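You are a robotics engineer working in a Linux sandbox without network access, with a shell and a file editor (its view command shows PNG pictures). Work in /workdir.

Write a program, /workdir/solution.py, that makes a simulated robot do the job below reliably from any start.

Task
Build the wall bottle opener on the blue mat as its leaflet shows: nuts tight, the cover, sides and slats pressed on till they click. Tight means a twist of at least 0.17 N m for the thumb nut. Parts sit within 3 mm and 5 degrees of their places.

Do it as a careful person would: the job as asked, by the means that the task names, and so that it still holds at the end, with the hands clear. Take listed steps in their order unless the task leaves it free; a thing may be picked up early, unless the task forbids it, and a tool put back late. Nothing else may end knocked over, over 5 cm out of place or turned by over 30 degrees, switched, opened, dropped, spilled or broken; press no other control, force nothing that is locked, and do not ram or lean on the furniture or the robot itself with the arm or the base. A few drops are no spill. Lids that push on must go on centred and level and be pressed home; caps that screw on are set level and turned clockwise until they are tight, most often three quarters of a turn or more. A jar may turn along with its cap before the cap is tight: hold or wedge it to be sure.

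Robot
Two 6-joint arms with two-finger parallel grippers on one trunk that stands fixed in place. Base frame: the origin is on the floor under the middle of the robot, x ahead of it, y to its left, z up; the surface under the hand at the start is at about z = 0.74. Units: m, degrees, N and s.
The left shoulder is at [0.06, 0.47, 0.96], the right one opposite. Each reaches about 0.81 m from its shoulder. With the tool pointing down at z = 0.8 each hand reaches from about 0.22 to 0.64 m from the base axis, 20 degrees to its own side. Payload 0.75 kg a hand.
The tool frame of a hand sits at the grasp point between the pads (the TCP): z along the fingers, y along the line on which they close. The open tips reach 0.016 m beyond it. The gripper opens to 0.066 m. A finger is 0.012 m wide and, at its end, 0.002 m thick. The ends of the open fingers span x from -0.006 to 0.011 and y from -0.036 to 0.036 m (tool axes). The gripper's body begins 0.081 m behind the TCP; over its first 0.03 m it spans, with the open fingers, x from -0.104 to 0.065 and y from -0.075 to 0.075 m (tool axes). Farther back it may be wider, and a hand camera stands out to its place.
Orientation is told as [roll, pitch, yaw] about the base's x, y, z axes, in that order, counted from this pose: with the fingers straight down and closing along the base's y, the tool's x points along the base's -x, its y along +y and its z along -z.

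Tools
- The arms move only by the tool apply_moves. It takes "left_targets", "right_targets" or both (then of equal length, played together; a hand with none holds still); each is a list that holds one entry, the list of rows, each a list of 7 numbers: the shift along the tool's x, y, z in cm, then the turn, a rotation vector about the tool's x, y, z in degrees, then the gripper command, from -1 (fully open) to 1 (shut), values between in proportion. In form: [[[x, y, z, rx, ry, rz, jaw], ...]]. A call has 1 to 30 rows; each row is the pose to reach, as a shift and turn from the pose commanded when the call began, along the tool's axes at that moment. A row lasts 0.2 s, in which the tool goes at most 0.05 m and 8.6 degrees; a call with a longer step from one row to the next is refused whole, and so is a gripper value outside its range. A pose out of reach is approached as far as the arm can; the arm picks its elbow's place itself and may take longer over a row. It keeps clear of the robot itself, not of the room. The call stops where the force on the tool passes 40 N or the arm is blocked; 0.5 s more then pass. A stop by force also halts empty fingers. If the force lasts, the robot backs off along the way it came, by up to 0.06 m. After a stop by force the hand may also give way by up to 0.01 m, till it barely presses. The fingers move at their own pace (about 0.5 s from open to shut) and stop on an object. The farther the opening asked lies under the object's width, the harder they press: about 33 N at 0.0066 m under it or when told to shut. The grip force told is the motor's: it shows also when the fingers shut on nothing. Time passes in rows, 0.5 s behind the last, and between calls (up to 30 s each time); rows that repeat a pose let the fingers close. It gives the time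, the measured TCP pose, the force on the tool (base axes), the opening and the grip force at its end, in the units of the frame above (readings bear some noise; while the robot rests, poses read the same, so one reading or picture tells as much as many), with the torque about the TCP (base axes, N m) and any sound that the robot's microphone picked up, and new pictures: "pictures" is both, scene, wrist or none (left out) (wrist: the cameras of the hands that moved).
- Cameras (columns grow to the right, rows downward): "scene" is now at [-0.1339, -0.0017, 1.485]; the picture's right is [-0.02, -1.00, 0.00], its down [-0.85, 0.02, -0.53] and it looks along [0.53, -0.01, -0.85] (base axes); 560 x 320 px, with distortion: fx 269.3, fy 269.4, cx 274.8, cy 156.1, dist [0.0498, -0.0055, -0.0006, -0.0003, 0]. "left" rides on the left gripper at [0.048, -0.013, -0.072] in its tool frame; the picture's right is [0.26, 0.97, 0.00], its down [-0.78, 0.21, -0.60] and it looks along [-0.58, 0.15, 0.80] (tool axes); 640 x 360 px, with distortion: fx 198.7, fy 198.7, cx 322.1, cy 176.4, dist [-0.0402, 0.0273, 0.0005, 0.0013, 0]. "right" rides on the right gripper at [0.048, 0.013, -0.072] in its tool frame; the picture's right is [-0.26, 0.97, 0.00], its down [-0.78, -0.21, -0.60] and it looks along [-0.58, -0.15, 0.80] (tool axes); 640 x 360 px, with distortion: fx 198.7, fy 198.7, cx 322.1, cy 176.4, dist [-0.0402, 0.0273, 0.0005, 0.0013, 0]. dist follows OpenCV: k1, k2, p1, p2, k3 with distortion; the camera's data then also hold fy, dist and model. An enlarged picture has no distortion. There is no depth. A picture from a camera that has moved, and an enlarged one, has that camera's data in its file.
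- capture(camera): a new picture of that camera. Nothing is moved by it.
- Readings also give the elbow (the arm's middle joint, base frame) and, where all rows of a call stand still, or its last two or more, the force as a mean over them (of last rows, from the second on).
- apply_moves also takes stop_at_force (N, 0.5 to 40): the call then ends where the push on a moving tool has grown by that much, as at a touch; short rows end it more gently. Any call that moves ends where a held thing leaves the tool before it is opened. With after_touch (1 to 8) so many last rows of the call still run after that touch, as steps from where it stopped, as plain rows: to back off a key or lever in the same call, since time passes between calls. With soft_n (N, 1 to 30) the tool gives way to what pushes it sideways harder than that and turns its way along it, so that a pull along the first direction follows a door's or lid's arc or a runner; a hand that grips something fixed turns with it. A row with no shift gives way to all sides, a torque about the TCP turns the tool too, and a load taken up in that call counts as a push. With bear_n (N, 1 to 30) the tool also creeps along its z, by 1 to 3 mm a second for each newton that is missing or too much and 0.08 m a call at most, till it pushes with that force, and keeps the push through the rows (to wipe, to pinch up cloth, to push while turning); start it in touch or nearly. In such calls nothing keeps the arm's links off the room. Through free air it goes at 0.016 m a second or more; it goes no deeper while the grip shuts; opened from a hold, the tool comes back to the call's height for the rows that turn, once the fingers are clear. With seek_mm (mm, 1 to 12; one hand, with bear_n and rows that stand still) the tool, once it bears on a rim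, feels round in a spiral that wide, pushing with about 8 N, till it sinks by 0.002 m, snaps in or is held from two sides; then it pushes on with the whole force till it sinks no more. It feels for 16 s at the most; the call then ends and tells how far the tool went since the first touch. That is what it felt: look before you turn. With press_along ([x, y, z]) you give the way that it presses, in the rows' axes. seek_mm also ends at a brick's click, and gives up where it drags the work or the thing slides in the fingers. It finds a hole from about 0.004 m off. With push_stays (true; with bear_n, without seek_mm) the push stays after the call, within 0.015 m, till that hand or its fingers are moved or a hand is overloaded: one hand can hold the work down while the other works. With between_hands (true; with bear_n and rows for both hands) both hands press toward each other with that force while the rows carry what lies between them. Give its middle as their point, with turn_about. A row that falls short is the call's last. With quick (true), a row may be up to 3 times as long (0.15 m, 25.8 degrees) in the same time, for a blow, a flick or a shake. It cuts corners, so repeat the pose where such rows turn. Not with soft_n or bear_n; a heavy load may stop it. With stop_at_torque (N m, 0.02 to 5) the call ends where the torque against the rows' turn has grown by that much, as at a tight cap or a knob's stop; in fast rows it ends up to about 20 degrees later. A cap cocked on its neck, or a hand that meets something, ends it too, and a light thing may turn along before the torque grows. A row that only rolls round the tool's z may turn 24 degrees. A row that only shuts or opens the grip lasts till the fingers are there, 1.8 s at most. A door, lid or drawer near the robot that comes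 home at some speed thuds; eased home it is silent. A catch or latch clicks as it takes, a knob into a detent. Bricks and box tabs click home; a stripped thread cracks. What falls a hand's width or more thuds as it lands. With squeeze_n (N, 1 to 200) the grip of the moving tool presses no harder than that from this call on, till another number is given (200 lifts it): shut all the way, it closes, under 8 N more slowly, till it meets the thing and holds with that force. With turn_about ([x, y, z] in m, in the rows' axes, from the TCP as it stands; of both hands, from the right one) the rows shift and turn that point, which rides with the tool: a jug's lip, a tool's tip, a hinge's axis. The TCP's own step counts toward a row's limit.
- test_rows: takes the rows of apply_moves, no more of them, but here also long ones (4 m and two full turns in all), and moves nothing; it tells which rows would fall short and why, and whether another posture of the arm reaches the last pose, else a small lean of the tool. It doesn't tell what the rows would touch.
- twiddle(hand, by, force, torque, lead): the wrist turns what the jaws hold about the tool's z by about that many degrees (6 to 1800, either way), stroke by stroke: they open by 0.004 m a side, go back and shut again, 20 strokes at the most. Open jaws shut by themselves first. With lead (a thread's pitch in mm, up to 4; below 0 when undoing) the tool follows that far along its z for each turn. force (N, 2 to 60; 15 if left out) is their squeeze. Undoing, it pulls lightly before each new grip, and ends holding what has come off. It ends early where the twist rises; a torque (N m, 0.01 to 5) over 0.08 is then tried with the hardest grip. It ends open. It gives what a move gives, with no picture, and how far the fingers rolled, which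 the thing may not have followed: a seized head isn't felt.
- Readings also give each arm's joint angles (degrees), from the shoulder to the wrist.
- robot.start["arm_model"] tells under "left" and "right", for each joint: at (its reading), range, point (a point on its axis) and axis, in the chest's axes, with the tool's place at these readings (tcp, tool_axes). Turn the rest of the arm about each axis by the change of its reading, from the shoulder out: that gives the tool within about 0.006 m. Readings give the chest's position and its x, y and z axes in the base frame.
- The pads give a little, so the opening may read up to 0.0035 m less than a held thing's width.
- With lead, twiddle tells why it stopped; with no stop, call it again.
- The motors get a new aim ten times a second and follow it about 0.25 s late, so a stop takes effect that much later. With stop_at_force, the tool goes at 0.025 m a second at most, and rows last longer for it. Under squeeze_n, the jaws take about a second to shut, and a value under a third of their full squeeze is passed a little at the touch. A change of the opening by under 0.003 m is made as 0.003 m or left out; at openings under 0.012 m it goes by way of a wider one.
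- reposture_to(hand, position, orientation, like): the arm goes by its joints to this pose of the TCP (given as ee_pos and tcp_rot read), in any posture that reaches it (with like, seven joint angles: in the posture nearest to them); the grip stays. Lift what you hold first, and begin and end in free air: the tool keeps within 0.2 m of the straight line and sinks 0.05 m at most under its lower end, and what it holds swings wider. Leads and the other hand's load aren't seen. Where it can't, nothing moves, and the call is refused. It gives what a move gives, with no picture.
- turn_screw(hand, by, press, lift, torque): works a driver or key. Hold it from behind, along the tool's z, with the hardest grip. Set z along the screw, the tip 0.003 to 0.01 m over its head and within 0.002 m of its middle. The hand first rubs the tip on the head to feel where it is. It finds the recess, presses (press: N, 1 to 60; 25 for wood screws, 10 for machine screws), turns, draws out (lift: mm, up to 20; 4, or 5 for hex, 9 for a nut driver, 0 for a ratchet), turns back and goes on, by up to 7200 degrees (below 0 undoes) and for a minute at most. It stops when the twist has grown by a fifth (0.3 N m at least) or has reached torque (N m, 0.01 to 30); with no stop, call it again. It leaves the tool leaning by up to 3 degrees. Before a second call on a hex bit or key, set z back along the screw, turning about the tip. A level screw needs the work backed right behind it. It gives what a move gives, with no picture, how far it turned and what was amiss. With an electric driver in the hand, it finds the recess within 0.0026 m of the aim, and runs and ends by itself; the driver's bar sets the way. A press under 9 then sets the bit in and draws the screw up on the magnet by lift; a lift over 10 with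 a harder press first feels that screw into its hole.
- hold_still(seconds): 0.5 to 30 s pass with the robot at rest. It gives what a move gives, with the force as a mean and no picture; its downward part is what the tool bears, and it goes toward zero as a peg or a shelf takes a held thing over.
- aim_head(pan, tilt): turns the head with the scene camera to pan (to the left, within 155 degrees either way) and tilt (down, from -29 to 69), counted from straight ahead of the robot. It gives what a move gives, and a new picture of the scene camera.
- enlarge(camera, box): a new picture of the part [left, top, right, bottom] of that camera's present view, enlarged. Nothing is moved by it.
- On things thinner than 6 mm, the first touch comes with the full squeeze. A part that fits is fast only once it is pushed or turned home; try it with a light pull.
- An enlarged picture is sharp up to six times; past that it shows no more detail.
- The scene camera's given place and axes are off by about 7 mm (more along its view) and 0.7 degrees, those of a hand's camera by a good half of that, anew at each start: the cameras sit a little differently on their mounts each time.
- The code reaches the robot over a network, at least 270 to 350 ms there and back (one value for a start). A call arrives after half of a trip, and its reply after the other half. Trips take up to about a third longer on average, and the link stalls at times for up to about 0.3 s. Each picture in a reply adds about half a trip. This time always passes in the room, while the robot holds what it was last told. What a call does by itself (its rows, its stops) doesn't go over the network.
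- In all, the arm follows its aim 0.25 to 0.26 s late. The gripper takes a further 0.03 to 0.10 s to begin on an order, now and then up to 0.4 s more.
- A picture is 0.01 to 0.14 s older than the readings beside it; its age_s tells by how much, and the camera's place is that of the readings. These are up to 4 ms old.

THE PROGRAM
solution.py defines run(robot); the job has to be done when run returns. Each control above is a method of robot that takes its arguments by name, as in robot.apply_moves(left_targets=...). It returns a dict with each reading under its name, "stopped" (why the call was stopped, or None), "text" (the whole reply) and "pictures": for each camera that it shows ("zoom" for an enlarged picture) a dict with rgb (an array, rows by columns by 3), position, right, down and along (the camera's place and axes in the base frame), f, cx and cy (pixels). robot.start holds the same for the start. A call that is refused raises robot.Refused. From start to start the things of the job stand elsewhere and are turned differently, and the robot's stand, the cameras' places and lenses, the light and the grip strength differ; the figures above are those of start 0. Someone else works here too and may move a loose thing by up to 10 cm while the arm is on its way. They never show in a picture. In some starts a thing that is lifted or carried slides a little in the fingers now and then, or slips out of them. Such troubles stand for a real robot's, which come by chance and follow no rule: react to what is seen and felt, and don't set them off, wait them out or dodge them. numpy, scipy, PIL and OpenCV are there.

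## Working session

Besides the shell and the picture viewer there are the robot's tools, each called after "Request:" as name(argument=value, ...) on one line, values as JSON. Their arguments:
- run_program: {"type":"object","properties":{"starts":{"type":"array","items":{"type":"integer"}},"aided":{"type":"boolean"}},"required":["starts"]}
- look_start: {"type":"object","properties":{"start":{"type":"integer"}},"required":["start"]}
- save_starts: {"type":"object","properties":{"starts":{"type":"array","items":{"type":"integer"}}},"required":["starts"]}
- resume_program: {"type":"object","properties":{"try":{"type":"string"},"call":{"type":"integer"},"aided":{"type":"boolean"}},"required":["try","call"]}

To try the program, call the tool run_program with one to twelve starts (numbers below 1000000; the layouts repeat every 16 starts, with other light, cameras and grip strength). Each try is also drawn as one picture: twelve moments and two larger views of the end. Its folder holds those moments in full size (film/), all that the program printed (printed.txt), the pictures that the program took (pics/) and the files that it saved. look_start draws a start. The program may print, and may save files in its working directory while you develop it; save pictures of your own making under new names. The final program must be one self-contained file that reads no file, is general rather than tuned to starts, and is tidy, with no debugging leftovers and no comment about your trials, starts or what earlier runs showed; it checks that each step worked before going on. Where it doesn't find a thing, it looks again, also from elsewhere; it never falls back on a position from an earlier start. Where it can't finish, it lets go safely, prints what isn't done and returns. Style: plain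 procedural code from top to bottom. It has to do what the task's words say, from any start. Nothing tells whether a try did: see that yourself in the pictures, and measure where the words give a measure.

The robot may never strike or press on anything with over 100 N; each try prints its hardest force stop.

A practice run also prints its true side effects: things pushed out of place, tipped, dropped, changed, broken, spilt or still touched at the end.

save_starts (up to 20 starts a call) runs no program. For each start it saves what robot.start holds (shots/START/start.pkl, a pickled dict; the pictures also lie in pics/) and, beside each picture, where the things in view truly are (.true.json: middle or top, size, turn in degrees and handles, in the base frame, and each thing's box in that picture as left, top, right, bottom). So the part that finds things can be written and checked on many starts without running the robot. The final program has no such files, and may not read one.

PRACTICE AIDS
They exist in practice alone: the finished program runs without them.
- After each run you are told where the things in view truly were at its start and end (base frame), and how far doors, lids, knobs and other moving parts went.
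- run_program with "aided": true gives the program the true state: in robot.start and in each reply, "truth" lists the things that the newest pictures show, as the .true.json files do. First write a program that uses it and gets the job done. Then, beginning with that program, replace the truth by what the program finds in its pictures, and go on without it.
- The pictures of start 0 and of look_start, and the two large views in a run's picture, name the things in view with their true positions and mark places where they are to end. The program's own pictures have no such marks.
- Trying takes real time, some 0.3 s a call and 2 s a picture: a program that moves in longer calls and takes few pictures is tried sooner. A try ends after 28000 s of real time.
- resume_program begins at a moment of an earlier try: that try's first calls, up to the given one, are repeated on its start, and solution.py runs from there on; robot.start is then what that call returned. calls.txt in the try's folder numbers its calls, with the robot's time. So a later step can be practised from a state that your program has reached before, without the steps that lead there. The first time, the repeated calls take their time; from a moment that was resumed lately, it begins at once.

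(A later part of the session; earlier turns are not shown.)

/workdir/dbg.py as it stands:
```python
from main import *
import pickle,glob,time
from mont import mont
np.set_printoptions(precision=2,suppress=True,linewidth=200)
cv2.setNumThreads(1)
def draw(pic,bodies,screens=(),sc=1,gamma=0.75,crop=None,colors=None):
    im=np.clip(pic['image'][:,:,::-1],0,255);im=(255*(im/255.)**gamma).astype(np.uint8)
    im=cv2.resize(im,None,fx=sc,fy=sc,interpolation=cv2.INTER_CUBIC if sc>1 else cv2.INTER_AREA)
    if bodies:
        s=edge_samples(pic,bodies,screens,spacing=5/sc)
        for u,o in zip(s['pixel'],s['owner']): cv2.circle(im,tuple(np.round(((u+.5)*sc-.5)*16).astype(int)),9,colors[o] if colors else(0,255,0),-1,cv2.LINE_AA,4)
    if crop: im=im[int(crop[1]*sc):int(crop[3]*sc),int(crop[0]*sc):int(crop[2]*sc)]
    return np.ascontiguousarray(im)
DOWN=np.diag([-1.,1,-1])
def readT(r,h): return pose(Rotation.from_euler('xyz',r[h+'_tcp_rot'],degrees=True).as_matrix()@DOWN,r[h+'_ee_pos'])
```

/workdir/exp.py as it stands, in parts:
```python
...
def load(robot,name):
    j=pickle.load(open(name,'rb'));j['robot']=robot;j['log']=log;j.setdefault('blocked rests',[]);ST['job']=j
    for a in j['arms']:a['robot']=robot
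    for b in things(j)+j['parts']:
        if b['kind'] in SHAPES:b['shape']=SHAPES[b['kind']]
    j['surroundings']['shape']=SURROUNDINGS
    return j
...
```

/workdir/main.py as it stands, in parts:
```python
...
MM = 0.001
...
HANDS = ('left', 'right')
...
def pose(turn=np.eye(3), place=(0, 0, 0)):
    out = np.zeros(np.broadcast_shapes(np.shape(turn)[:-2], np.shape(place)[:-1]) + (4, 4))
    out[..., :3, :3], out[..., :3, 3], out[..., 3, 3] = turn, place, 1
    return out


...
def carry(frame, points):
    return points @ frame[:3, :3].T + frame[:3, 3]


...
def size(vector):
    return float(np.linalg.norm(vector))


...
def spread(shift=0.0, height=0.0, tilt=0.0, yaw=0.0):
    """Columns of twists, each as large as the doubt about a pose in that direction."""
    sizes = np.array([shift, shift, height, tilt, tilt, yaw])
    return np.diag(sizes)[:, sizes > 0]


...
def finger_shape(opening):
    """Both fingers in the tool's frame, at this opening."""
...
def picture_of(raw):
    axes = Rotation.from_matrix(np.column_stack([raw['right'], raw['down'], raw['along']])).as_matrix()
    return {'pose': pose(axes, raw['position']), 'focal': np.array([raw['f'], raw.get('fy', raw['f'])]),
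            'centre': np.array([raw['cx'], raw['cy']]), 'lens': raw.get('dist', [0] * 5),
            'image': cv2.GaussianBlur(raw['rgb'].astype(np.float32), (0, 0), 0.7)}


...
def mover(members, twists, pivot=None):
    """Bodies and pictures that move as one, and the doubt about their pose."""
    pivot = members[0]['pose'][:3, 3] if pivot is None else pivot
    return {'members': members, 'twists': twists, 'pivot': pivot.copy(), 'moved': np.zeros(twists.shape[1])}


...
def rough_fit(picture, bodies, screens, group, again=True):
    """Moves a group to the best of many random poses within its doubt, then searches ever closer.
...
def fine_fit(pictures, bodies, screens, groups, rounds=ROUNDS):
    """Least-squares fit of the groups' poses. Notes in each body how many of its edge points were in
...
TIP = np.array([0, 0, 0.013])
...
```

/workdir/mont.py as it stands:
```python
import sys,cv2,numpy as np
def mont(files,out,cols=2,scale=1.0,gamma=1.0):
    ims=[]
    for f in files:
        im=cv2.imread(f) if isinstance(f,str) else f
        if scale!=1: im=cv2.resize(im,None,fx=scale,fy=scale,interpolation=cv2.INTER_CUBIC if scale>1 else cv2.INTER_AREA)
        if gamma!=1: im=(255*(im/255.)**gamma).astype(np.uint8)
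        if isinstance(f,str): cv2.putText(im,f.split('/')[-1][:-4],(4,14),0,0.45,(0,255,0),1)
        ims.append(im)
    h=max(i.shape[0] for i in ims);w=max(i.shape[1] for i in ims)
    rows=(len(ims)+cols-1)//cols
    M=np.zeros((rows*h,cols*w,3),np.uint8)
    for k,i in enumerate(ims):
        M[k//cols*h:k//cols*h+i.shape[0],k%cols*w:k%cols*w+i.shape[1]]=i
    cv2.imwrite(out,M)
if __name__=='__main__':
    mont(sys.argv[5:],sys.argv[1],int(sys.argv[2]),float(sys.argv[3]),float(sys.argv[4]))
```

View /tmp/m.png

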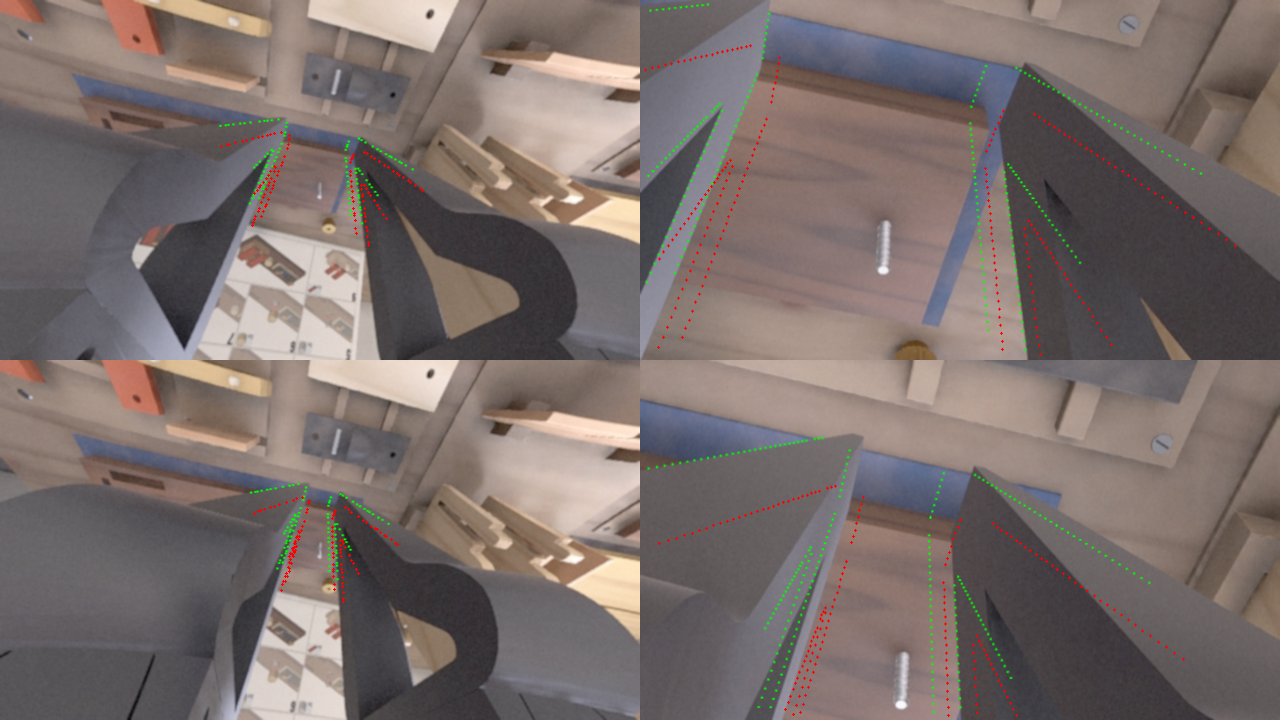

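```bash
cd /workdir; export PYTHONPATH=.:$PYTHONPATH OMP_NUM_THREADS=1; cat > t_fing3.py <<'E'
from dbg import *
import json,sys,re,os
from PIL import Image
def raw(p):
    j=json.load(open(p[:-4]+'.json'));j['rgb']=np.array(Image.open(p).convert('RGB'));return picture_of(j)
J=pickle.load(open(glob.glob('runs/044_start128/s0_*.pkl')[0],'rb'));MOUNT={a['hand']:a['mount'] for a in J['arms']}
def sets():
    seen=set()
    for d in sorted(glob.glob('runs/0*'))[::-1]:
        s=d.split('start')[1]
        if int(d[5:8])<27 or s in seen:continue
        files=sorted(glob.glob(d+'/pics/*.png'));names=[os.path.basename(f)[4:-4] for f in files]
        for hand in HANDS:
            idx=[i for i in range(3,len(files)-3) if names[i:i+4]==[hand,'zoom',hand,'zoom']]
            first=[i for i in range(3,len(files)) if names[i]==hand]
            if idx and idx[0]==first[0]:
                seen.add(s);yield d,hand,files[idx[0]:idx[0]+4]
def views(hand,files):
    P=[raw(f) for f in files]
    for p in P:p['pose']=MOUNT[hand]
    return [(P[:2],.034),(P[2:],.014)]
def old(hand,V,start=np.eye(4),twists=spread(0.005, 0.005, 0.004, 0.004)):
    F=start;R=[]
    for pictures,gap in V:
        fingers={'kind':'fingers','shape':finger_shape(gap),'pose':F}
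        group = mover([fingers], twists, MOUNT[hand][:3, 3])
        rough_fit(pictures[0], [fingers], [], group)
        fine_fit(pictures[:1], [fingers], [], [group])
        fine_fit(pictures, [fingers], [], [group]);R.append(fingers['match'])
        F, twists = fingers['pose'], twists @ np.linalg.cholesky(group['doubt']) * 2
    return F,R
U=np.r_[[1e3]*3,[57.3]*3]
if __name__=='__main__':
    for n,(d,hand,files) in enumerate(sets()):
        if n%2!=int(sys.argv[1]):continue
        V=views(hand,files);F,R=old(hand,V);ax=MOUNT[hand][:3,:3]
        T=[]
        for z in(-16,-8,0,8,16):
            tw=np.kron(np.eye(2),ax)*np.array([.005,.005,.004,.004,.004,.004])
            T.append(old(hand,V,pose(place=ax[:,2]*z*MM),tw))
        G,Q=max(T,key=lambda t:sum(t[1]))
        dd=size(carry(F,TIP)-carry(G,TIP))*1e3
        print(d[5:],hand,(carry(F,TIP)-TIP)@ax*1e3,np.array(R),'|',(carry(G,TIP)-TIP)@ax*1e3,np.array(Q),'%.1f'%dd,'<<<<'*(dd>1),flush=True)
E
time (python3 t_fing3.py 0 > /tmp/a0 & python3 t_fing3.py 1 > /tmp/a1; wait); cat /tmp/a0 /tmp/a1 | wc -l; cat /tmp/a0 /tmp/a1 | grep '<<<<'; cat /tmp/a0 | head -50
```

```text
164
037_start28 left [5.14 3.11 3.43] [0.56 0.28] | [ 3.29 -1.11 24.21] [0.54 0.31] 21.3 <<<<
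034_start42 left [-2.11 10.52 11.36] [0.4  0.24] | [ 4.89  5.52 -9.16] [0.51 0.44] 22.3 <<<<
029_start19 left [ 10.31  -4.24 -12.59] [0.34 0.22] | [20.57 -2.39 -4.36] [0.59 0.34] 13.3 <<<<
044_start128 left [  0.51  -3.69 -10.5 ] [0.83 0.82] | [  0.51  -3.66 -10.45] [0.83 0.82] 0.1 
043_start143 left [ 3.39 -4.47  0.98] [0.87 0.84] | [ 3.39 -4.45  1.  ] [0.87 0.84] 0.0 
043_start142 left [ 0.38 -6.89 -1.65] [0.86 0.84] | [ 0.38 -6.91 -1.6 ] [0.86 0.84] 0.1 
043_start141 left [ 0.84 -6.05 -7.05] [0.88 0.87] | [ 0.84 -6.04 -7.05] [0.88 0.87] 0.0 
043_start140 left [ 0.77 -3.9  -6.52] [0.85 0.84] | [ 0.77 -3.87 -6.48] [0.84 0.85] 0.1 
043_start139 left [ 1.21 -3.81 -7.97] [0.86 0.84] | [ 1.21 -3.78 -7.93] [0.86 0.84] 0.0 
043_start138 left [-0.57  2.42 -0.48] [0.85 0.83] | [-0.57  2.42 -0.48] [0.85 0.83] 0.0 
043_start136 left [ 0.35 -4.92  1.95] [0.82 0.8 ] | [ 0.35 -4.91  1.94] [0.82 0.8 ] 0.0 
043_start134 left [ 1.42 -1.73  0.34] [0.89 0.86] | [ 1.42 -1.76  0.35] [0.89 0.86] 0.0 
043_start133 left [ 3.86  2.52 -4.63] [0.81 0.8 ] | [ 3.85  2.54 -4.64] [0.81 0.8 ] 0.0 
043_start132 left [  3.4   -4.45 -12.6 ] [0.85 0.82] | [  3.4   -4.44 -12.62] [0.85 0.82] 0.0 
043_start130 left [ 1.79 -1.33 -5.88] [0.87 0.84] | [ 1.79 -1.31 -5.88] [0.87 0.84] 0.0 
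042_start125 left [ 1.77  0.74 -2.63] [0.84 0.82] | [ 1.77  0.75 -2.6 ] [0.84 0.83] 0.0 
042_start123 left [-1.51 -0.54 -6.81] [0.83 0.79] | [-1.52 -0.51 -6.83] [0.83 0.79] 0.0 
042_start121 left [ 1.19 -2.26 -6.32] [0.88 0.86] | [ 1.2  -2.28 -6.28] [0.88 0.86] 0.0 
042_start120 left [ 3.2  -0.37  7.04] [0.81 0.78] | [ 3.2  -0.37  7.03] [0.81 0.79] 0.0 
042_start119 left [  1.66  -3.36 -10.22] [0.88 0.86] | [  1.65  -3.34 -10.21] [0.88 0.86] 0.0 
042_start116 left [-1.22 -3.62 -9.55] [0.85 0.87] | [-1.22 -3.61 -9.54] [0.85 0.87] 0.0 
042_start115 left [ 2.35 -3.49 -0.56] [0.85 0.81] | [ 2.35 -3.49 -0.56] [0.85 0.81] 0.0 
042_start114 left [ 1.01 -1.93 -3.36] [0.83 0.82] | [ 1.01 -1.93 -3.35] [0.83 0.82] 0.0 
042_start113 left [-3.46 -4.36  2.35] [0.86 0.84] | [-3.45 -4.4   2.38] [0.86 0.84] 0.0 
042_start112 left [ 1.36 -1.32  5.48] [0.87 0.8 ] | [ 1.36 -1.34  5.46] [0.87 0.8 ] 0.0 
041_start98 left [ 0.47 -4.54 -4.44] [0.83 0.82] | [ 0.48 -4.57 -4.38] [0.83 0.82] 0.1 
041_start97 left [0.46 1.82 1.16] [0.87 0.87] | [0.46 1.84 1.18] [0.87 0.87] 0.0 
041_start96 left [-1.19 -1.6  -8.67] [0.81 0.83] | [-1.19 -1.58 -8.65] [0.81 0.83] 0.0 
041_start110 left [ 2.23 -3.16  0.87] [0.84 0.81] | [ 2.23 -3.15  0.86] [0.84 0.81] 0.0 
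041_start109 left [ 1.02  0.86 -9.37] [0.88 0.85] | [ 1.01  0.9  -9.35] [0.88 0.85] 0.0 
041_start108 left [3.39 0.74 7.84] [0.83 0.81] | [3.39 0.76 7.86] [0.83 0.81] 0.0 
041_start106 left [ 7.69  0.38 -7.13] [0.78 0.63] | [ 7.69  0.38 -7.11] [0.78 0.64] 0.0 
041_start103 left [ 5.69  1.19 -5.86] [0.86 0.68] | [ 5.69  1.19 -5.85] [0.86 0.68] 0.0 
041_start101 left [ 6.36 -2.33  3.93] [0.87 0.73] | [ 6.37 -2.36  3.88] [0.87 0.73] 0.1 
041_start100 left [-1.39 -2.21  0.48] [0.85 0.8 ] | [-1.39 -2.25  0.54] [0.85 0.8 ] 0.1 
040_start94 left [ 3.66 -1.28 -1.83] [0.82 0.81] | [ 3.65 -1.26 -1.86] [0.82 0.81] 0.0 
040_start92 left [ -3.05   1.69 -12.37] [0.66 0.86] | [ -3.02   1.78 -12.71] [0.86 0.86] 0.3 
040_start87 left [-0.25 -5.2  -4.5 ] [0.86 0.88] | [-0.25 -5.17 -4.5 ] [0.86 0.88] 0.0 
040_start79 left [-5.54  2.01  4.15] [0.79 0.8 ] | [-5.54  2.02  4.12] [0.79 0.8 ] 0.0 
040_start78 left [ 1.16 -2.37  1.47] [0.9  0.88] | [ 1.16 -2.35  1.48] [0.9  0.88] 0.0 
040_start72 left [ 1.4  -0.55  0.22] [0.84 0.86] | [ 1.4  -0.55  0.22] [0.84 0.86] 0.0 
040_start71 left [ 3.22 -2.24  0.79] [0.86 0.84] | [ 3.22 -2.26  0.79] [0.86 0.84] 0.0 
040_start69 left [ 0.41  3.42 -7.62] [0.85 0.83] | [ 0.41  3.42 -7.61] [0.85 0.83] 0.0 
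040_start68 left [ 1.86 -0.13 -1.44] [0.84 0.84] | [ 1.86 -0.11 -1.38] [0.84 0.84] 0.1 
040_start67 left [ 0.08 -2.53  1.65] [0.86 0.83] | [ 0.08 -2.51  1.66] [0.86 0.83] 0.0 
040_start66 left [ 3.95  2.7  -8.84] [0.8  0.77] | [ 3.93  2.74 -8.93] [0.8  0.77] 0.1 
040_start65 left [ 0.52  1.41 -2.99] [0.83 0.81] | [ 0.52  1.43 -2.99] [0.83 0.81] 0.0 
039_start62 left [ 1.92  1.63 -9.13] [0.66 0.17] | [ 1.89  1.9  -9.33] [0.73 0.19] 0.3 
038_start76 left [ 1.63 -1.17 -3.95] [0.8  0.79] | [ 1.63 -1.17 -3.94] [0.8  0.79] 0.0 
038_start63 left [ 2.22 -4.09  3.64] [0.84 0.8 ] | [ 2.22 -4.09  3.63] [0.84 0.8 ] 0.0 
038_start61 left [-1.79 -5.95  0.66] [0.83 0.84] | [-1.79 -5.94  0.65] [0.83 0.84] 0.0 
038_start60 left [-3.82  0.63 -4.33] [0.86 0.86] | [-3.82  0.63 -4.32] [0.86 0.86] 0.0 
038_start59 left [ 2.1   0.09 -5.46] [0.88 0.86] | [ 2.1   0.13 -5.41] [0.88 0.86] 0.1 
real	0m35.677s
user	1m6.498s
sys	0m1.902s
```

```bash
cd /workdir; export PYTHONPATH=.:$PYTHONPATH OMP_NUM_THREADS=1; cat > t_fing4.py <<'E'
from t_fing3 import *
def new(hand,V,depths):
    mount=MOUNT[hand];twists=spread(0.005, 0.005, 0.004, 0.004)
    starts=[pose(place=mount[:3,2]*z) for z in depths];R=[]
    for pictures,gap in V:
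        fits=[]
        for start in starts:
            fingers={'kind':'fingers','shape':finger_shape(gap),'pose':start}
            group = mover([fingers], twists, mount[:3, 3])
            rough_fit(pictures[0], [fingers], [], group)
            fine_fit(pictures[:1], [fingers], [], [group])
            fine_fit(pictures, [fingers], [], [group])
            fits.append((fingers['match'],fingers['pose'],group['doubt']))
        m,F,doubt=max(fits,key=lambda f:f[0]);R.append(m)
        starts,twists=[F],twists@np.linalg.cholesky(doubt)*2
    return F,R
bo=bn=N=0
for n,(d,hand,files) in enumerate(sets()):
    if n%2!=int(sys.argv[1]) or d[5:] in('037_start28','034_start42','029_start19','039_start62'):continue
    V=views(hand,files)
    A=[new(hand,V,np.arange(-.016,.013,.004)) for _ in range(3)];B=[old(hand,V) for _ in range(8)]
    ref=np.median([carry(F,TIP) for F,_ in A+B],axis=0)
    ea=np.array([size(carry(F,TIP)-ref)*1e3 for F,_ in A]);eb=np.array([size(carry(F,TIP)-ref)*1e3 for F,_ in B])
    N+=1;bo+=(eb>1).sum();bn+=(ea>1).sum()
    if ea.max()>.5 or eb.max()>1 or min(A[0][1])<.72:print(d[5:],hand,(ref-TIP)@MOUNT[hand][:3,:3]*1e3,'new',ea,np.array(A[0][1]),'old',eb,flush=True)
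print(N,'old bad',bo,'of',8*N,'new bad',bn,'of',3*N)
E
time (python3 t_fing4.py 0 > /tmp/a0 & python3 t_fing4.py 1 > /tmp/a1; wait); cat /tmp/a0 /tmp/a1
```

```text
044_start128 left [  0.51  -3.69 -10.5 ] new [0.   0.   0.04] [0.83 0.82] old [ 0.    0.    0.    0.   15.03 14.99  0.    0.  ]
041_start106 left [ 7.69  0.38 -7.13] new [0.01 0.01 0.01] [0.78 0.64] old [0. 0. 0. 0. 0. 0. 0. 0.]
041_start103 left [ 5.69  1.19 -5.86] new [0.05 0.05 0.05] [0.87 0.67] old [0. 0. 0. 0. 0. 0. 0. 0.]
040_start92 left [ -3.01   1.76 -12.69] new [0.01 0.01 0.01] [0.86 0.86] old [14.05 14.05  0.    0.    0.    0.   14.05  0.  ]
79 old bad 5 of 632 new bad 0 of 237
038_start56 right [ 2.08  2.04 -6.32] new [0. 0. 0.] [0.84 0.85] old [0.   6.44 6.45 0.   6.44 0.   0.   6.46]
79 old bad 4 of 632 new bad 0 of 237
real	1m39.754s
user	3m10.369s
sys	0m4.707s
```

```bash
cd /workdir; cat src/c_find.py; sed -n 80,200p exp.py
```

```text
# ---------------------------------------------------------------- finding things

# Lit and shaded tone of each part against the table's: log brightness, red over green, green over blue.
TONES = {
    'plinth': ((1.1, -0.25, -0.11), (0.5, -0.09, 0.11)), 'opener': ((0.0, -0.23, -0.18), (-0.9, -0.2, -0.17)),
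    'bottom': ((0.55, 0.03, 0.13), (-0.55, 0.26, 0.48)), 'side': ((0.8, -0.1, 0.14), (-0.4, 0.17, 0.55)),
    'slat': ((0.22, 0.47, 0.08), (-0.3, 0.6, 0.25)), 'nut': ((1.0, -0.19, 0.04), (-0.75, 0.2, 0.68)),
    'slug': ((1.2, -0.34, -0.24), (-0.4, -0.08, 0.05)), 'cover': ((0.7, -0.15, 0.04), (0.0, -0.05, 0.19))}
# The turn about its own z after which a part looks and fits the same.
SYMMETRY = {'board': 360, 'plinth': 180, 'opener': 360, 'bottom': 180, 'side': 180, 'slat': 180,
            'nut': 15, 'slug': 15, 'cover': 15}
ROUND = ('nut', 'slug', 'cover')
SLOTTED = ('side', 'bottom')
# How else a part may lie after a fall: turned about its own x (degrees), or propped up on something (mm).
PROPPED, ON_SIDE = ((0, 4), (0, 12)), ((90, 0),)
FALLS = {'nut': ((62, 0), (90, 0), (180, 0)), 'slug': ON_SIDE, 'cover': ((90, 0), (180, 0)), 'bottom': ON_SIDE, 'side': ON_SIDE,
         'plinth': PROPPED, 'opener': PROPPED, 'slat': PROPPED}
# How many of a shape's first solids have tops on which a part may come to rest.
SUPPORTS = {'bench': 7, 'surroundings': 3, 'board': 1, 'plinth': 1, 'opener': 1}
# Where the board's middle is looked for, from the robot; and the parts, from the mat's middle.
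BOARD_AREA = np.array([[0.38, -0.25], [0.75, 0.33]])
AREA = np.array([[-0.30, -0.28], [0.18, 0.32]])


def grid(low, high, step):
    x, y = np.meshgrid(np.arange(low[0], high[0], step), np.arange(low[1], high[1], step), indexing='ij')
    return np.stack([x, y, 0 * x], -1)


BOARD_SHIFTS = grid((-0.02, -0.008), (0.021, 0.009), 0.004)[:, ::2].reshape(-1, 3)


def find_mat(picture, board):
    """The pose of the rectangle of the mat's size that best covers the blue near the board; or None."""
    step = 0.002
    points = grid(board['pose'][:2, 3] - (0.25, 0.35), board['pose'][:2, 3] + (0.25, 0.35), step) + UP * TABLE
    pixels, depth = project(picture, points)
    covered = hidden(points.reshape(-1, 3), picture['pose'][:3, 3], board).reshape(depth.shape)
    shown = in_frame(picture, pixels, depth) & ~covered
    colour = np.log(colours_at(picture, pixels) + 8)
    colour -= np.median(colour[shown], axis=0)
    blue = np.minimum((colour[..., 2] - colour[..., 0]) / 0.8, (colour[..., 2] - colour[..., 1]) / 0.43)
    blue = np.clip((blue - 0.35) / 0.25, -0.6, 1) * shown
    best = (0.04, None)
    for yaw in np.arange(-25, 25.1, 1) * DEG:
        offset = grid((-0.2, -0.2), (0.201, 0.201), step) @ about(2, yaw)
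        kernel = (np.abs(offset[..., :2]) < (0.075, 0.18)).all(-1)
        merit = cv2.filter2D(blue, -1, kernel / kernel.sum(), borderType=cv2.BORDER_CONSTANT)
        merit[np.linalg.norm(points - board['pose'][:3, 3], axis=-1) > 0.16] = 0
        if merit.max() > best[0]:
            best = (merit.max(), flat(*points.reshape(-1, 3)[merit.argmax()], yaw))
    return best[1]


def joined(tiles):
    """One picture out of several enlarged ones of the same view."""
    def inner(picture):
        return np.array([[picture['focal'][0], 0, picture['centre'][0]],
                         [0, picture['focal'][1], picture['centre'][1]], [0, 0, 1]])
    whole = dict(tiles[0])
    sizes = [np.array(tile['image'].shape[1::-1]) for tile in tiles]
    maps = [inner(whole) @ whole['pose'][:3, :3].T @ tile['pose'][:3, :3] @ np.linalg.inv(inner(tile)) for tile in tiles]
    corners = np.vstack([cv2.perspectiveTransform(np.array([[(0.0, 0.0), span]]), warp)[0] for span, warp in zip(sizes, maps)])
    low = np.ceil(corners.min(0))
    span = tuple((corners.max(0) - low - 1).astype(int))
    total, weight = 0, 1e-9
    for tile, warp in zip(tiles, maps):
        warp = np.array([[1, 0, -low[0]], [0, 1, -low[1]], [0, 0, 1]]) @ warp
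        fade = np.outer(*[np.bartlett(n) + 0.01 for n in tile['image'].shape[:2]]).astype(np.float32)
        fade = cv2.warpPerspective(fade, warp, span)[..., None]
        total = total + fade * cv2.warpPerspective(tile['image'], warp, span, borderMode=cv2.BORDER_REPLICATE)
        weight = weight + fade
    whole.update(image=(total / weight).astype(np.float32), centre=whole['centre'] - low)
    return whole


def tone_match(job, picture, kind, pixels):
    """From 0 to 1: how well the colour at each pixel suits this kind of part."""
    if 'table tone' not in picture:
        places, depth = project(picture, carry(job['bench']['pose'], grid((-0.28, -0.26), (0.14, 0.24), 0.01)))
        places = places[in_frame(picture, places, depth)]
        picture['table tone'] = np.median(colours_at(picture, places[None])[0], axis=0) if len(places) else 90.0
    rows = np.resize(pixels, (len(pixels) // 1000 + 1, 1000, 2))
    level = np.log((colours_at(picture, rows).reshape(-1, 3)[:len(pixels)] + 8) / (picture['table tone'] + 8))
    leeway = (0.3, 0.08, 0.12)
    tone = np.column_stack([level.mean(1), -np.diff(level)]) / leeway
    lit, shaded = np.array(TONES[kind]) / leeway
    share = np.clip((tone - lit) @ (shaded - lit) / size(shaded - lit) ** 2, 0, 1)
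    return np.exp(-0.5 * ((tone - lit - np.outer(share, shaded - lit)) ** 2).sum(1))


def colour_match(job, picture, body, screens):
    corners = body['shape']['corners']
    mix = np.random.default_rng(0).dirichlet(np.full(len(corners), 2.5 / len(corners)), 60)
    points = carry(body['pose'], mix @ corners)
    pixels, depth = project(picture, points)
    shown = in_frame(picture, pixels, depth)
    for screen in screens:
        shown &= ~hidden(points, picture['pose'][:3, 3], screen)
    return tone_match(job, picture, body['kind'], pixels[shown]).mean() if shown.sum() > 3 else 0.0


def resting_height(bodies, kind, points):
    """The height of that among the bodies on which a part rests when its middle is over these points."""
    if kind == 'board':
        return np.full(points.shape[:-1], TABLE + 0.002)
    height = np.full(points.shape[:-1], TABLE)
    for body in bodies:
        reach = 0.45 * SHAPES[kind]['radius'] if body['kind'] == 'bench' and kind not in ROUND else 0
        local = carry(invert(body['pose']), points)[..., :2]
        for _, low, high in body['shape']['solids'][:SUPPORTS.get(body['kind'], 0)]:
            over = ((local > low[:2] - reach) & (local < high[:2] + reach)).all(-1)
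            height = np.where(over, np.maximum(height, body['pose'][2, 3] + high[2]), height)
    return height


def lying(kind, tipped):
    """The pose of a part that rests with its middle over the origin."""
    turn = about(0, tipped * DEG)
    middle = turn @ SHAPES[kind]['middle']
    return pose(turn, (-middle[0], -middle[1], -(SHAPES[kind]['corners'] @ turn.T)[:, 2].min()))


def unexplained(picture, maps, known):
    """The edge maps with what the known bodies account for toned down."""
    covered = np.zeros(maps.shape[1:], np.uint8)
    for body in known:
        corners, depths = project(picture, carry(body['pose'], body['shape']['corners']))
        if body['kind'] in TONES and depths.min() > 0.01:
            cv2.fillConvexPoly(covered, cv2.convexHull(np.int32(corners / 2)), 1)
        elif body['kind'] in ('board', 'bench'):
            for pixel in edge_samples(picture, [body], spacing=3)['pixel']:
                cv2.circle(covered, np.int32(pixel / 2 + 0.5), 2, 1, -1)
    return np.where(covered > 0, np.float32(0.25), np.minimum(maps, 0.7))


def likely_poses(job, picture, kind, screens, tipped, propped):
    """The places and turns at which the picture's edges look most like the part."""
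    shape, rest = SHAPES[kind], lying(kind, tipped)
    step = max(0.0025, shape['radius'] / 26)
    if kind == 'board':
        places = grid(*BOARD_AREA, step).reshape(-1, 3)
    else:
        places = carry(job['bench']['pose'], grid(*AREA, step).reshape(-1, 3))
    places[:, 2] = resting_height(screens, kind, places) + propped * MM
    middles = places + carry(rest, shape['middle'])
    pixels, depth = project(picture, middles)
    tone = np.ones(len(places))
    if kind != 'board':
        upper = project(picture, places + 1.9 * carry(rest, shape['middle']))[0]
        tone = np.maximum(tone_match(job, picture, kind, pixels), tone_match(job, picture, kind, upper))
    keep = in_frame(picture, pixels, depth) & (tone > 0.08) & (distance(middles, screens, 0.01) > 0.002)
    if not keep.any():
        return []
    places, pixels = places[keep], pixels[keep]
    maps = unexplained(picture, edge_maps(picture, 6 if kind == 'board' else 3), screens)
    yaws = [0] if kind in ROUND and tipped % 180 == 0 else np.arange(0, 360 if tipped else SYMMETRY[kind], 4 if step > 0.003 else 6)
    merit = np.zeros((len(places), len(yaws)))
    cells = np.unique(places[:, :2] // (0.1 * np.median(depth[keep])), axis=0, return_inverse=True)[1].ravel()
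    for cell in range(cells.max() + 1):
        inside = np.nonzero(cells == cell)[0]
        anchor = inside[len(inside) // 2]
        for column, yaw in enumerate(yaws):
            frame = flat(*places[anchor], yaw * DEG) @ rest
            points, along, _ = outline(shape, carry(invert(frame), picture['pose'][:3, 3]))
            some = slice(0, None, len(points) // 70 + 1)
            template = project(picture, carry(frame, points[some]))[0]
            tangent = project(picture, carry(frame, points[some] + 1e-4 * along[some]))[0] - template
            merit[inside, column] = edge_support(maps, pixels[inside, None] + template - pixels[anchor], tangent[:, ::-1] * (1, -1))
    merit *= 1 + tone[keep, None]
    found = []
    while len(found) < 50 and merit.max() > 0:
        row, column = np.unravel_index(merit.argmax(), merit.shape)
        found += [flat(*places[row], (yaws[column] + flip) * DEG) @ rest for flip in range(0, SYMMETRY[kind], 180)]
        merit[np.linalg.norm(places[:, :2] - places[row, :2], axis=1) < 2.5 * step] = 0
    return found


def middle_of(body):
    return carry(body['pose'], body['shape']['middle'])


def in_line(picture, body, others):
    """Whether the body only covers a known one of its kind."""
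    eye = picture['pose'][:3, 3]
    ray = (middle_of(body) - eye) / size(middle_of(body) - eye)
    return any(other['kind'] == body['kind'] and size(np.cross(middle_of(other) - eye, ray)) < 0.008 for other in others)


def bar_contrast(picture, opener):
    """Above zero if the opener's shiny bar is at the end where its pose has it."""
    spots = (grid((19, -8), (25.1, 8.1), 1) + (0, 0, 12)) * MM
    bar, hood = [colours_at(picture, project(picture, carry(opener['pose'], spots * (end, 1, 1)))[0]) for end in (1, -1)]
    return np.ptp(bar.mean((1, 2))) - np.ptp(hood.mean((1, 2)))


def merit_of(job, picture, body, screens):
    """From 0 to 1: how well a fitted body agrees with the picture and with what else is known."""
    others = [screen for screen in screens if screen['kind'] != 'bench']
    inner = carry(body['pose'], 0.7 * body['shape']['corners'] + 0.3 * body['shape']['middle'])
    if distance(inner, others, 0.01).min() < 0 or in_line(picture, body, others):
        return 0
    if sum(kind == body['kind'] and size(middle - middle_of(body)) < 0.008 for kind, middle in job['sought in vain']) > 1:
        return 0
    if body['kind'] == 'opener' and bar_contrast(picture, body) < 0:
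        return 0
    merit = body['match'] * body['seen'] / (body['seen'] + 3)
    if body['kind'] == 'board':
        return merit
    by_leaflet = carry(invert(job['bench']['pose']), middle_of(body))[0] > 0.115
    return merit * min(1, 0.4 + colour_match(job, picture, body, screens)) * (0.85 if by_leaflet else 1)


def search(job, picture, kind, screens, tipped=0, propped=0, least=0.47):
    """The body of this kind that fits the picture best, apart from those that are known; or None."""
    maps = np.minimum(edge_maps(picture, 6 if kind == 'board' else 3), 0.7)
    bodies = []
    for frame in likely_poses(job, picture, kind, screens, tipped, propped):
        body = {'kind': kind, 'shape': SHAPES[kind], 'pose': frame}
        samples = edge_samples(picture, [body], screens)
        if len(samples['pixel']) > 8:
            body.update(seen=len(samples['pixel']), match=edge_support(maps, samples['pixel'], samples['normal']))
            bodies.append(body)
    bodies = sorted(bodies, key=lambda body: -merit_of(job, picture, body, screens))[:6]
    if kind in SLOTTED and not tipped:
        bodies += [{'kind': kind, 'shape': SHAPES[kind], 'pose': job['bench']['pose'] @ slot} for slot in SLOTS]
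    for body in bodies:
        height, tilt = 0.006 if propped or kind == 'board' else 0.001, 10 * DEG * (propped > 0)
        rough_fit(picture, [body], screens, mover([body], spread(0.005 if kind == 'board' else 0.0015, 0, tilt, 2 * DEG), middle_of(body)))
        fine_fit([picture], [body], screens, [mover([body], spread(0.004, height, tilt, 3 * DEG), middle_of(body))])
        body['merit'] = merit_of(job, picture, body, screens)
    return max((body for body in bodies if body['merit'] > least), key=lambda body: body['merit'], default=None)


def refit(picture, body, shifts):
    """The best of the fits of a lying body that begin at these shifts from its pose."""
    trials = [dict(body, pose=pose(place=shift) @ body['pose']) for shift in shifts]
    for trial in trials * 2:
        fine_fit([picture], [trial], [], [mover([trial], spread(0.006, 0.004, 0, 3 * DEG))])
    return max(trials, key=lambda trial: trial['match'])


def find_bench(job, picture):
    """Finds the board, the mat and the tray, and corrects the picture's pose by their known sizes."""
    board = search(job, picture, 'board', [], least=0.3)
    if board is None:
        return False
    board = refit(picture, board, BOARD_SHIFTS)
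    sight = board['pose'][:3, 3] - picture['pose'][:3, 3]
    board['pose'][:3, 3] += sight * (TABLE + 0.002 - board['pose'][2, 3]) / sight[2]
    movers = [mover([picture], spread(0.007, 0.01, 0.7 * DEG, 0.7 * DEG)), mover([board], spread(0.02, 0, 0, 3 * DEG))]
    fine_fit([picture], [board], [], movers)
    mat = find_mat(picture, board)
    if mat is None:
        return False
    bench = {'kind': 'bench', 'shape': SHAPES['bench'], 'pose': mat}
    fine_fit([picture], [bench, board], [], movers + [mover([bench], spread(0.004, 0, 0, DEG))])
    job.update(board=board, bench=bench, surroundings={'kind': 'surroundings', 'shape': SURROUNDINGS, 'pose': bench['pose']})
    return bench['match'] > 0.35 and board['match'] > 0.6


def new_job(robot):
    ST['job']=dict(make_job(robot),log=log);return ST['job']
def steps(job,which,base=0):
    for i in which:
        save(job,'s%d_%d.pkl'%(i,base+ST['calls']));t=time.time();ok=main.do_step(job,*steps_for(job)[i]);ok and i in(7,10) and main.centre_board(job);print(i,STEPS[i][0],ok,'%.0fs'%(time.time()-t),end='; ',flush=True)
        if not ok:return False
    save(job,'s11_%d.pkl'%(base+ST['calls']));return True
def whole(robot,keep=0):
    job=new_job(Wrap(robot));ST['keep']=keep
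    if not get_ready(job):print('NO BENCH');return
    log('MISSING',missing(job))
    steps(job,range(11))
    for a in job['arms']:go_home(job,a)
    import resource;print('cpu %.0f rss %d'%(time.process_time(),resource.getrusage(0).ru_maxrss>>10))

RNG=np.random.default_rng()
DROPS={}
_travel=main.travel
def travel(job,arm,goal):
    p=arm['held']
    if p is None or not DROPS.get(p['kind']) or not holds(arm,p['width']) or ST.get('lifted') is not p or not upright(p['pose']):return _travel(job,arm,goal)
    ST['lifted']=None
    for o in job['arms']:
        if o is not arm:go_home(job,o)
    path=plan_way(job,arm,joints_for(arm,goal))
    if path is None:return False
    DROPS[p['kind']]-=1;k=int(RNG.integers(0,len(path)));path=np.vstack([arm['joints'],path,[path[-1]]*5])
    path[k:,4]+=RNG.uniform(-12,12)*DEG*(p['kind'] in ROUND);follow(arm,path[:k+1]);arm['opening']=min(.066,arm['gap']+.007);follow(arm,path[k+1:k+5]);set_opening(arm,0);log('INJECTED DROP',p['kind'],k,len(path)-6);return False
main.travel=travel
_pick=main.pick_up
def pick_up(job,plan):
    r=_pick(job,plan);ST['lifted']=plan['part'];arm=plan['arm'];k=plan['part']['kind']
    if r and ST.get('inj',0)<4 and RNG.random()<ST.get('p',{}).get(k,0):
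        ST['inj']=ST.get('inj',0)+1
        if RNG.random()<.15:DROPS[k]=1;return r
        set_opening(arm,min(.066,arm['gap']+.007));set_opening(arm,0);log('INJECTED LIFT DROP',k);return False
    return r
main.pick_up=pick_up
_fm=main.find_missing
def find_missing(job,picture,screens=(),fallen=False):
    n=len(job['parts']);miss=missing(job)
    if fallen and miss:
        ST['nf']=ST.get('nf',0)+1
        pickle.dump(dict(pic=dict({k:picture[k] for k in('pose','focal','centre','lens')},image=cv2.imencode('.png',picture['image'].round().astype(np.uint8))[1]),bodies=[{k:x.get(k) for k in('kind','pose','state')} for x in things(job)],fingers=[(s['pose'],s['shape']) for s in screens],truth=ST['all'],missing=miss),open('F%03d.pkl'%ST['nf'],'wb'))
    _fm(job,picture,screens,fallen)
    if fallen and miss:
        keep=ST['truth'];ST['truth']=ST['all']
        log('F%d'%ST['nf'],'hand' if screens else 'scene',miss,*['FOUND %s %.2f %s'%(b['kind'],b['merit'],rel(job,b)) for b in job['parts'][n:]]);ST['truth']=keep
main.find_missing=find_missing
def stress(robot,p=.2,nut=.35):
    ST['p']=dict({k:p for k in GRASPS},nut=nut);whole(robot,1)
def drops(robot,**which):
    job=new_job(Wrap(robot));ST['keep']=1;DROPS.update(which);main.screw_tight=lambda *a:True
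    if not get_ready(job):print('NO BENCH');return
    steps(job,range(3))
    for a in job['arms']:go_home(job,a)
```

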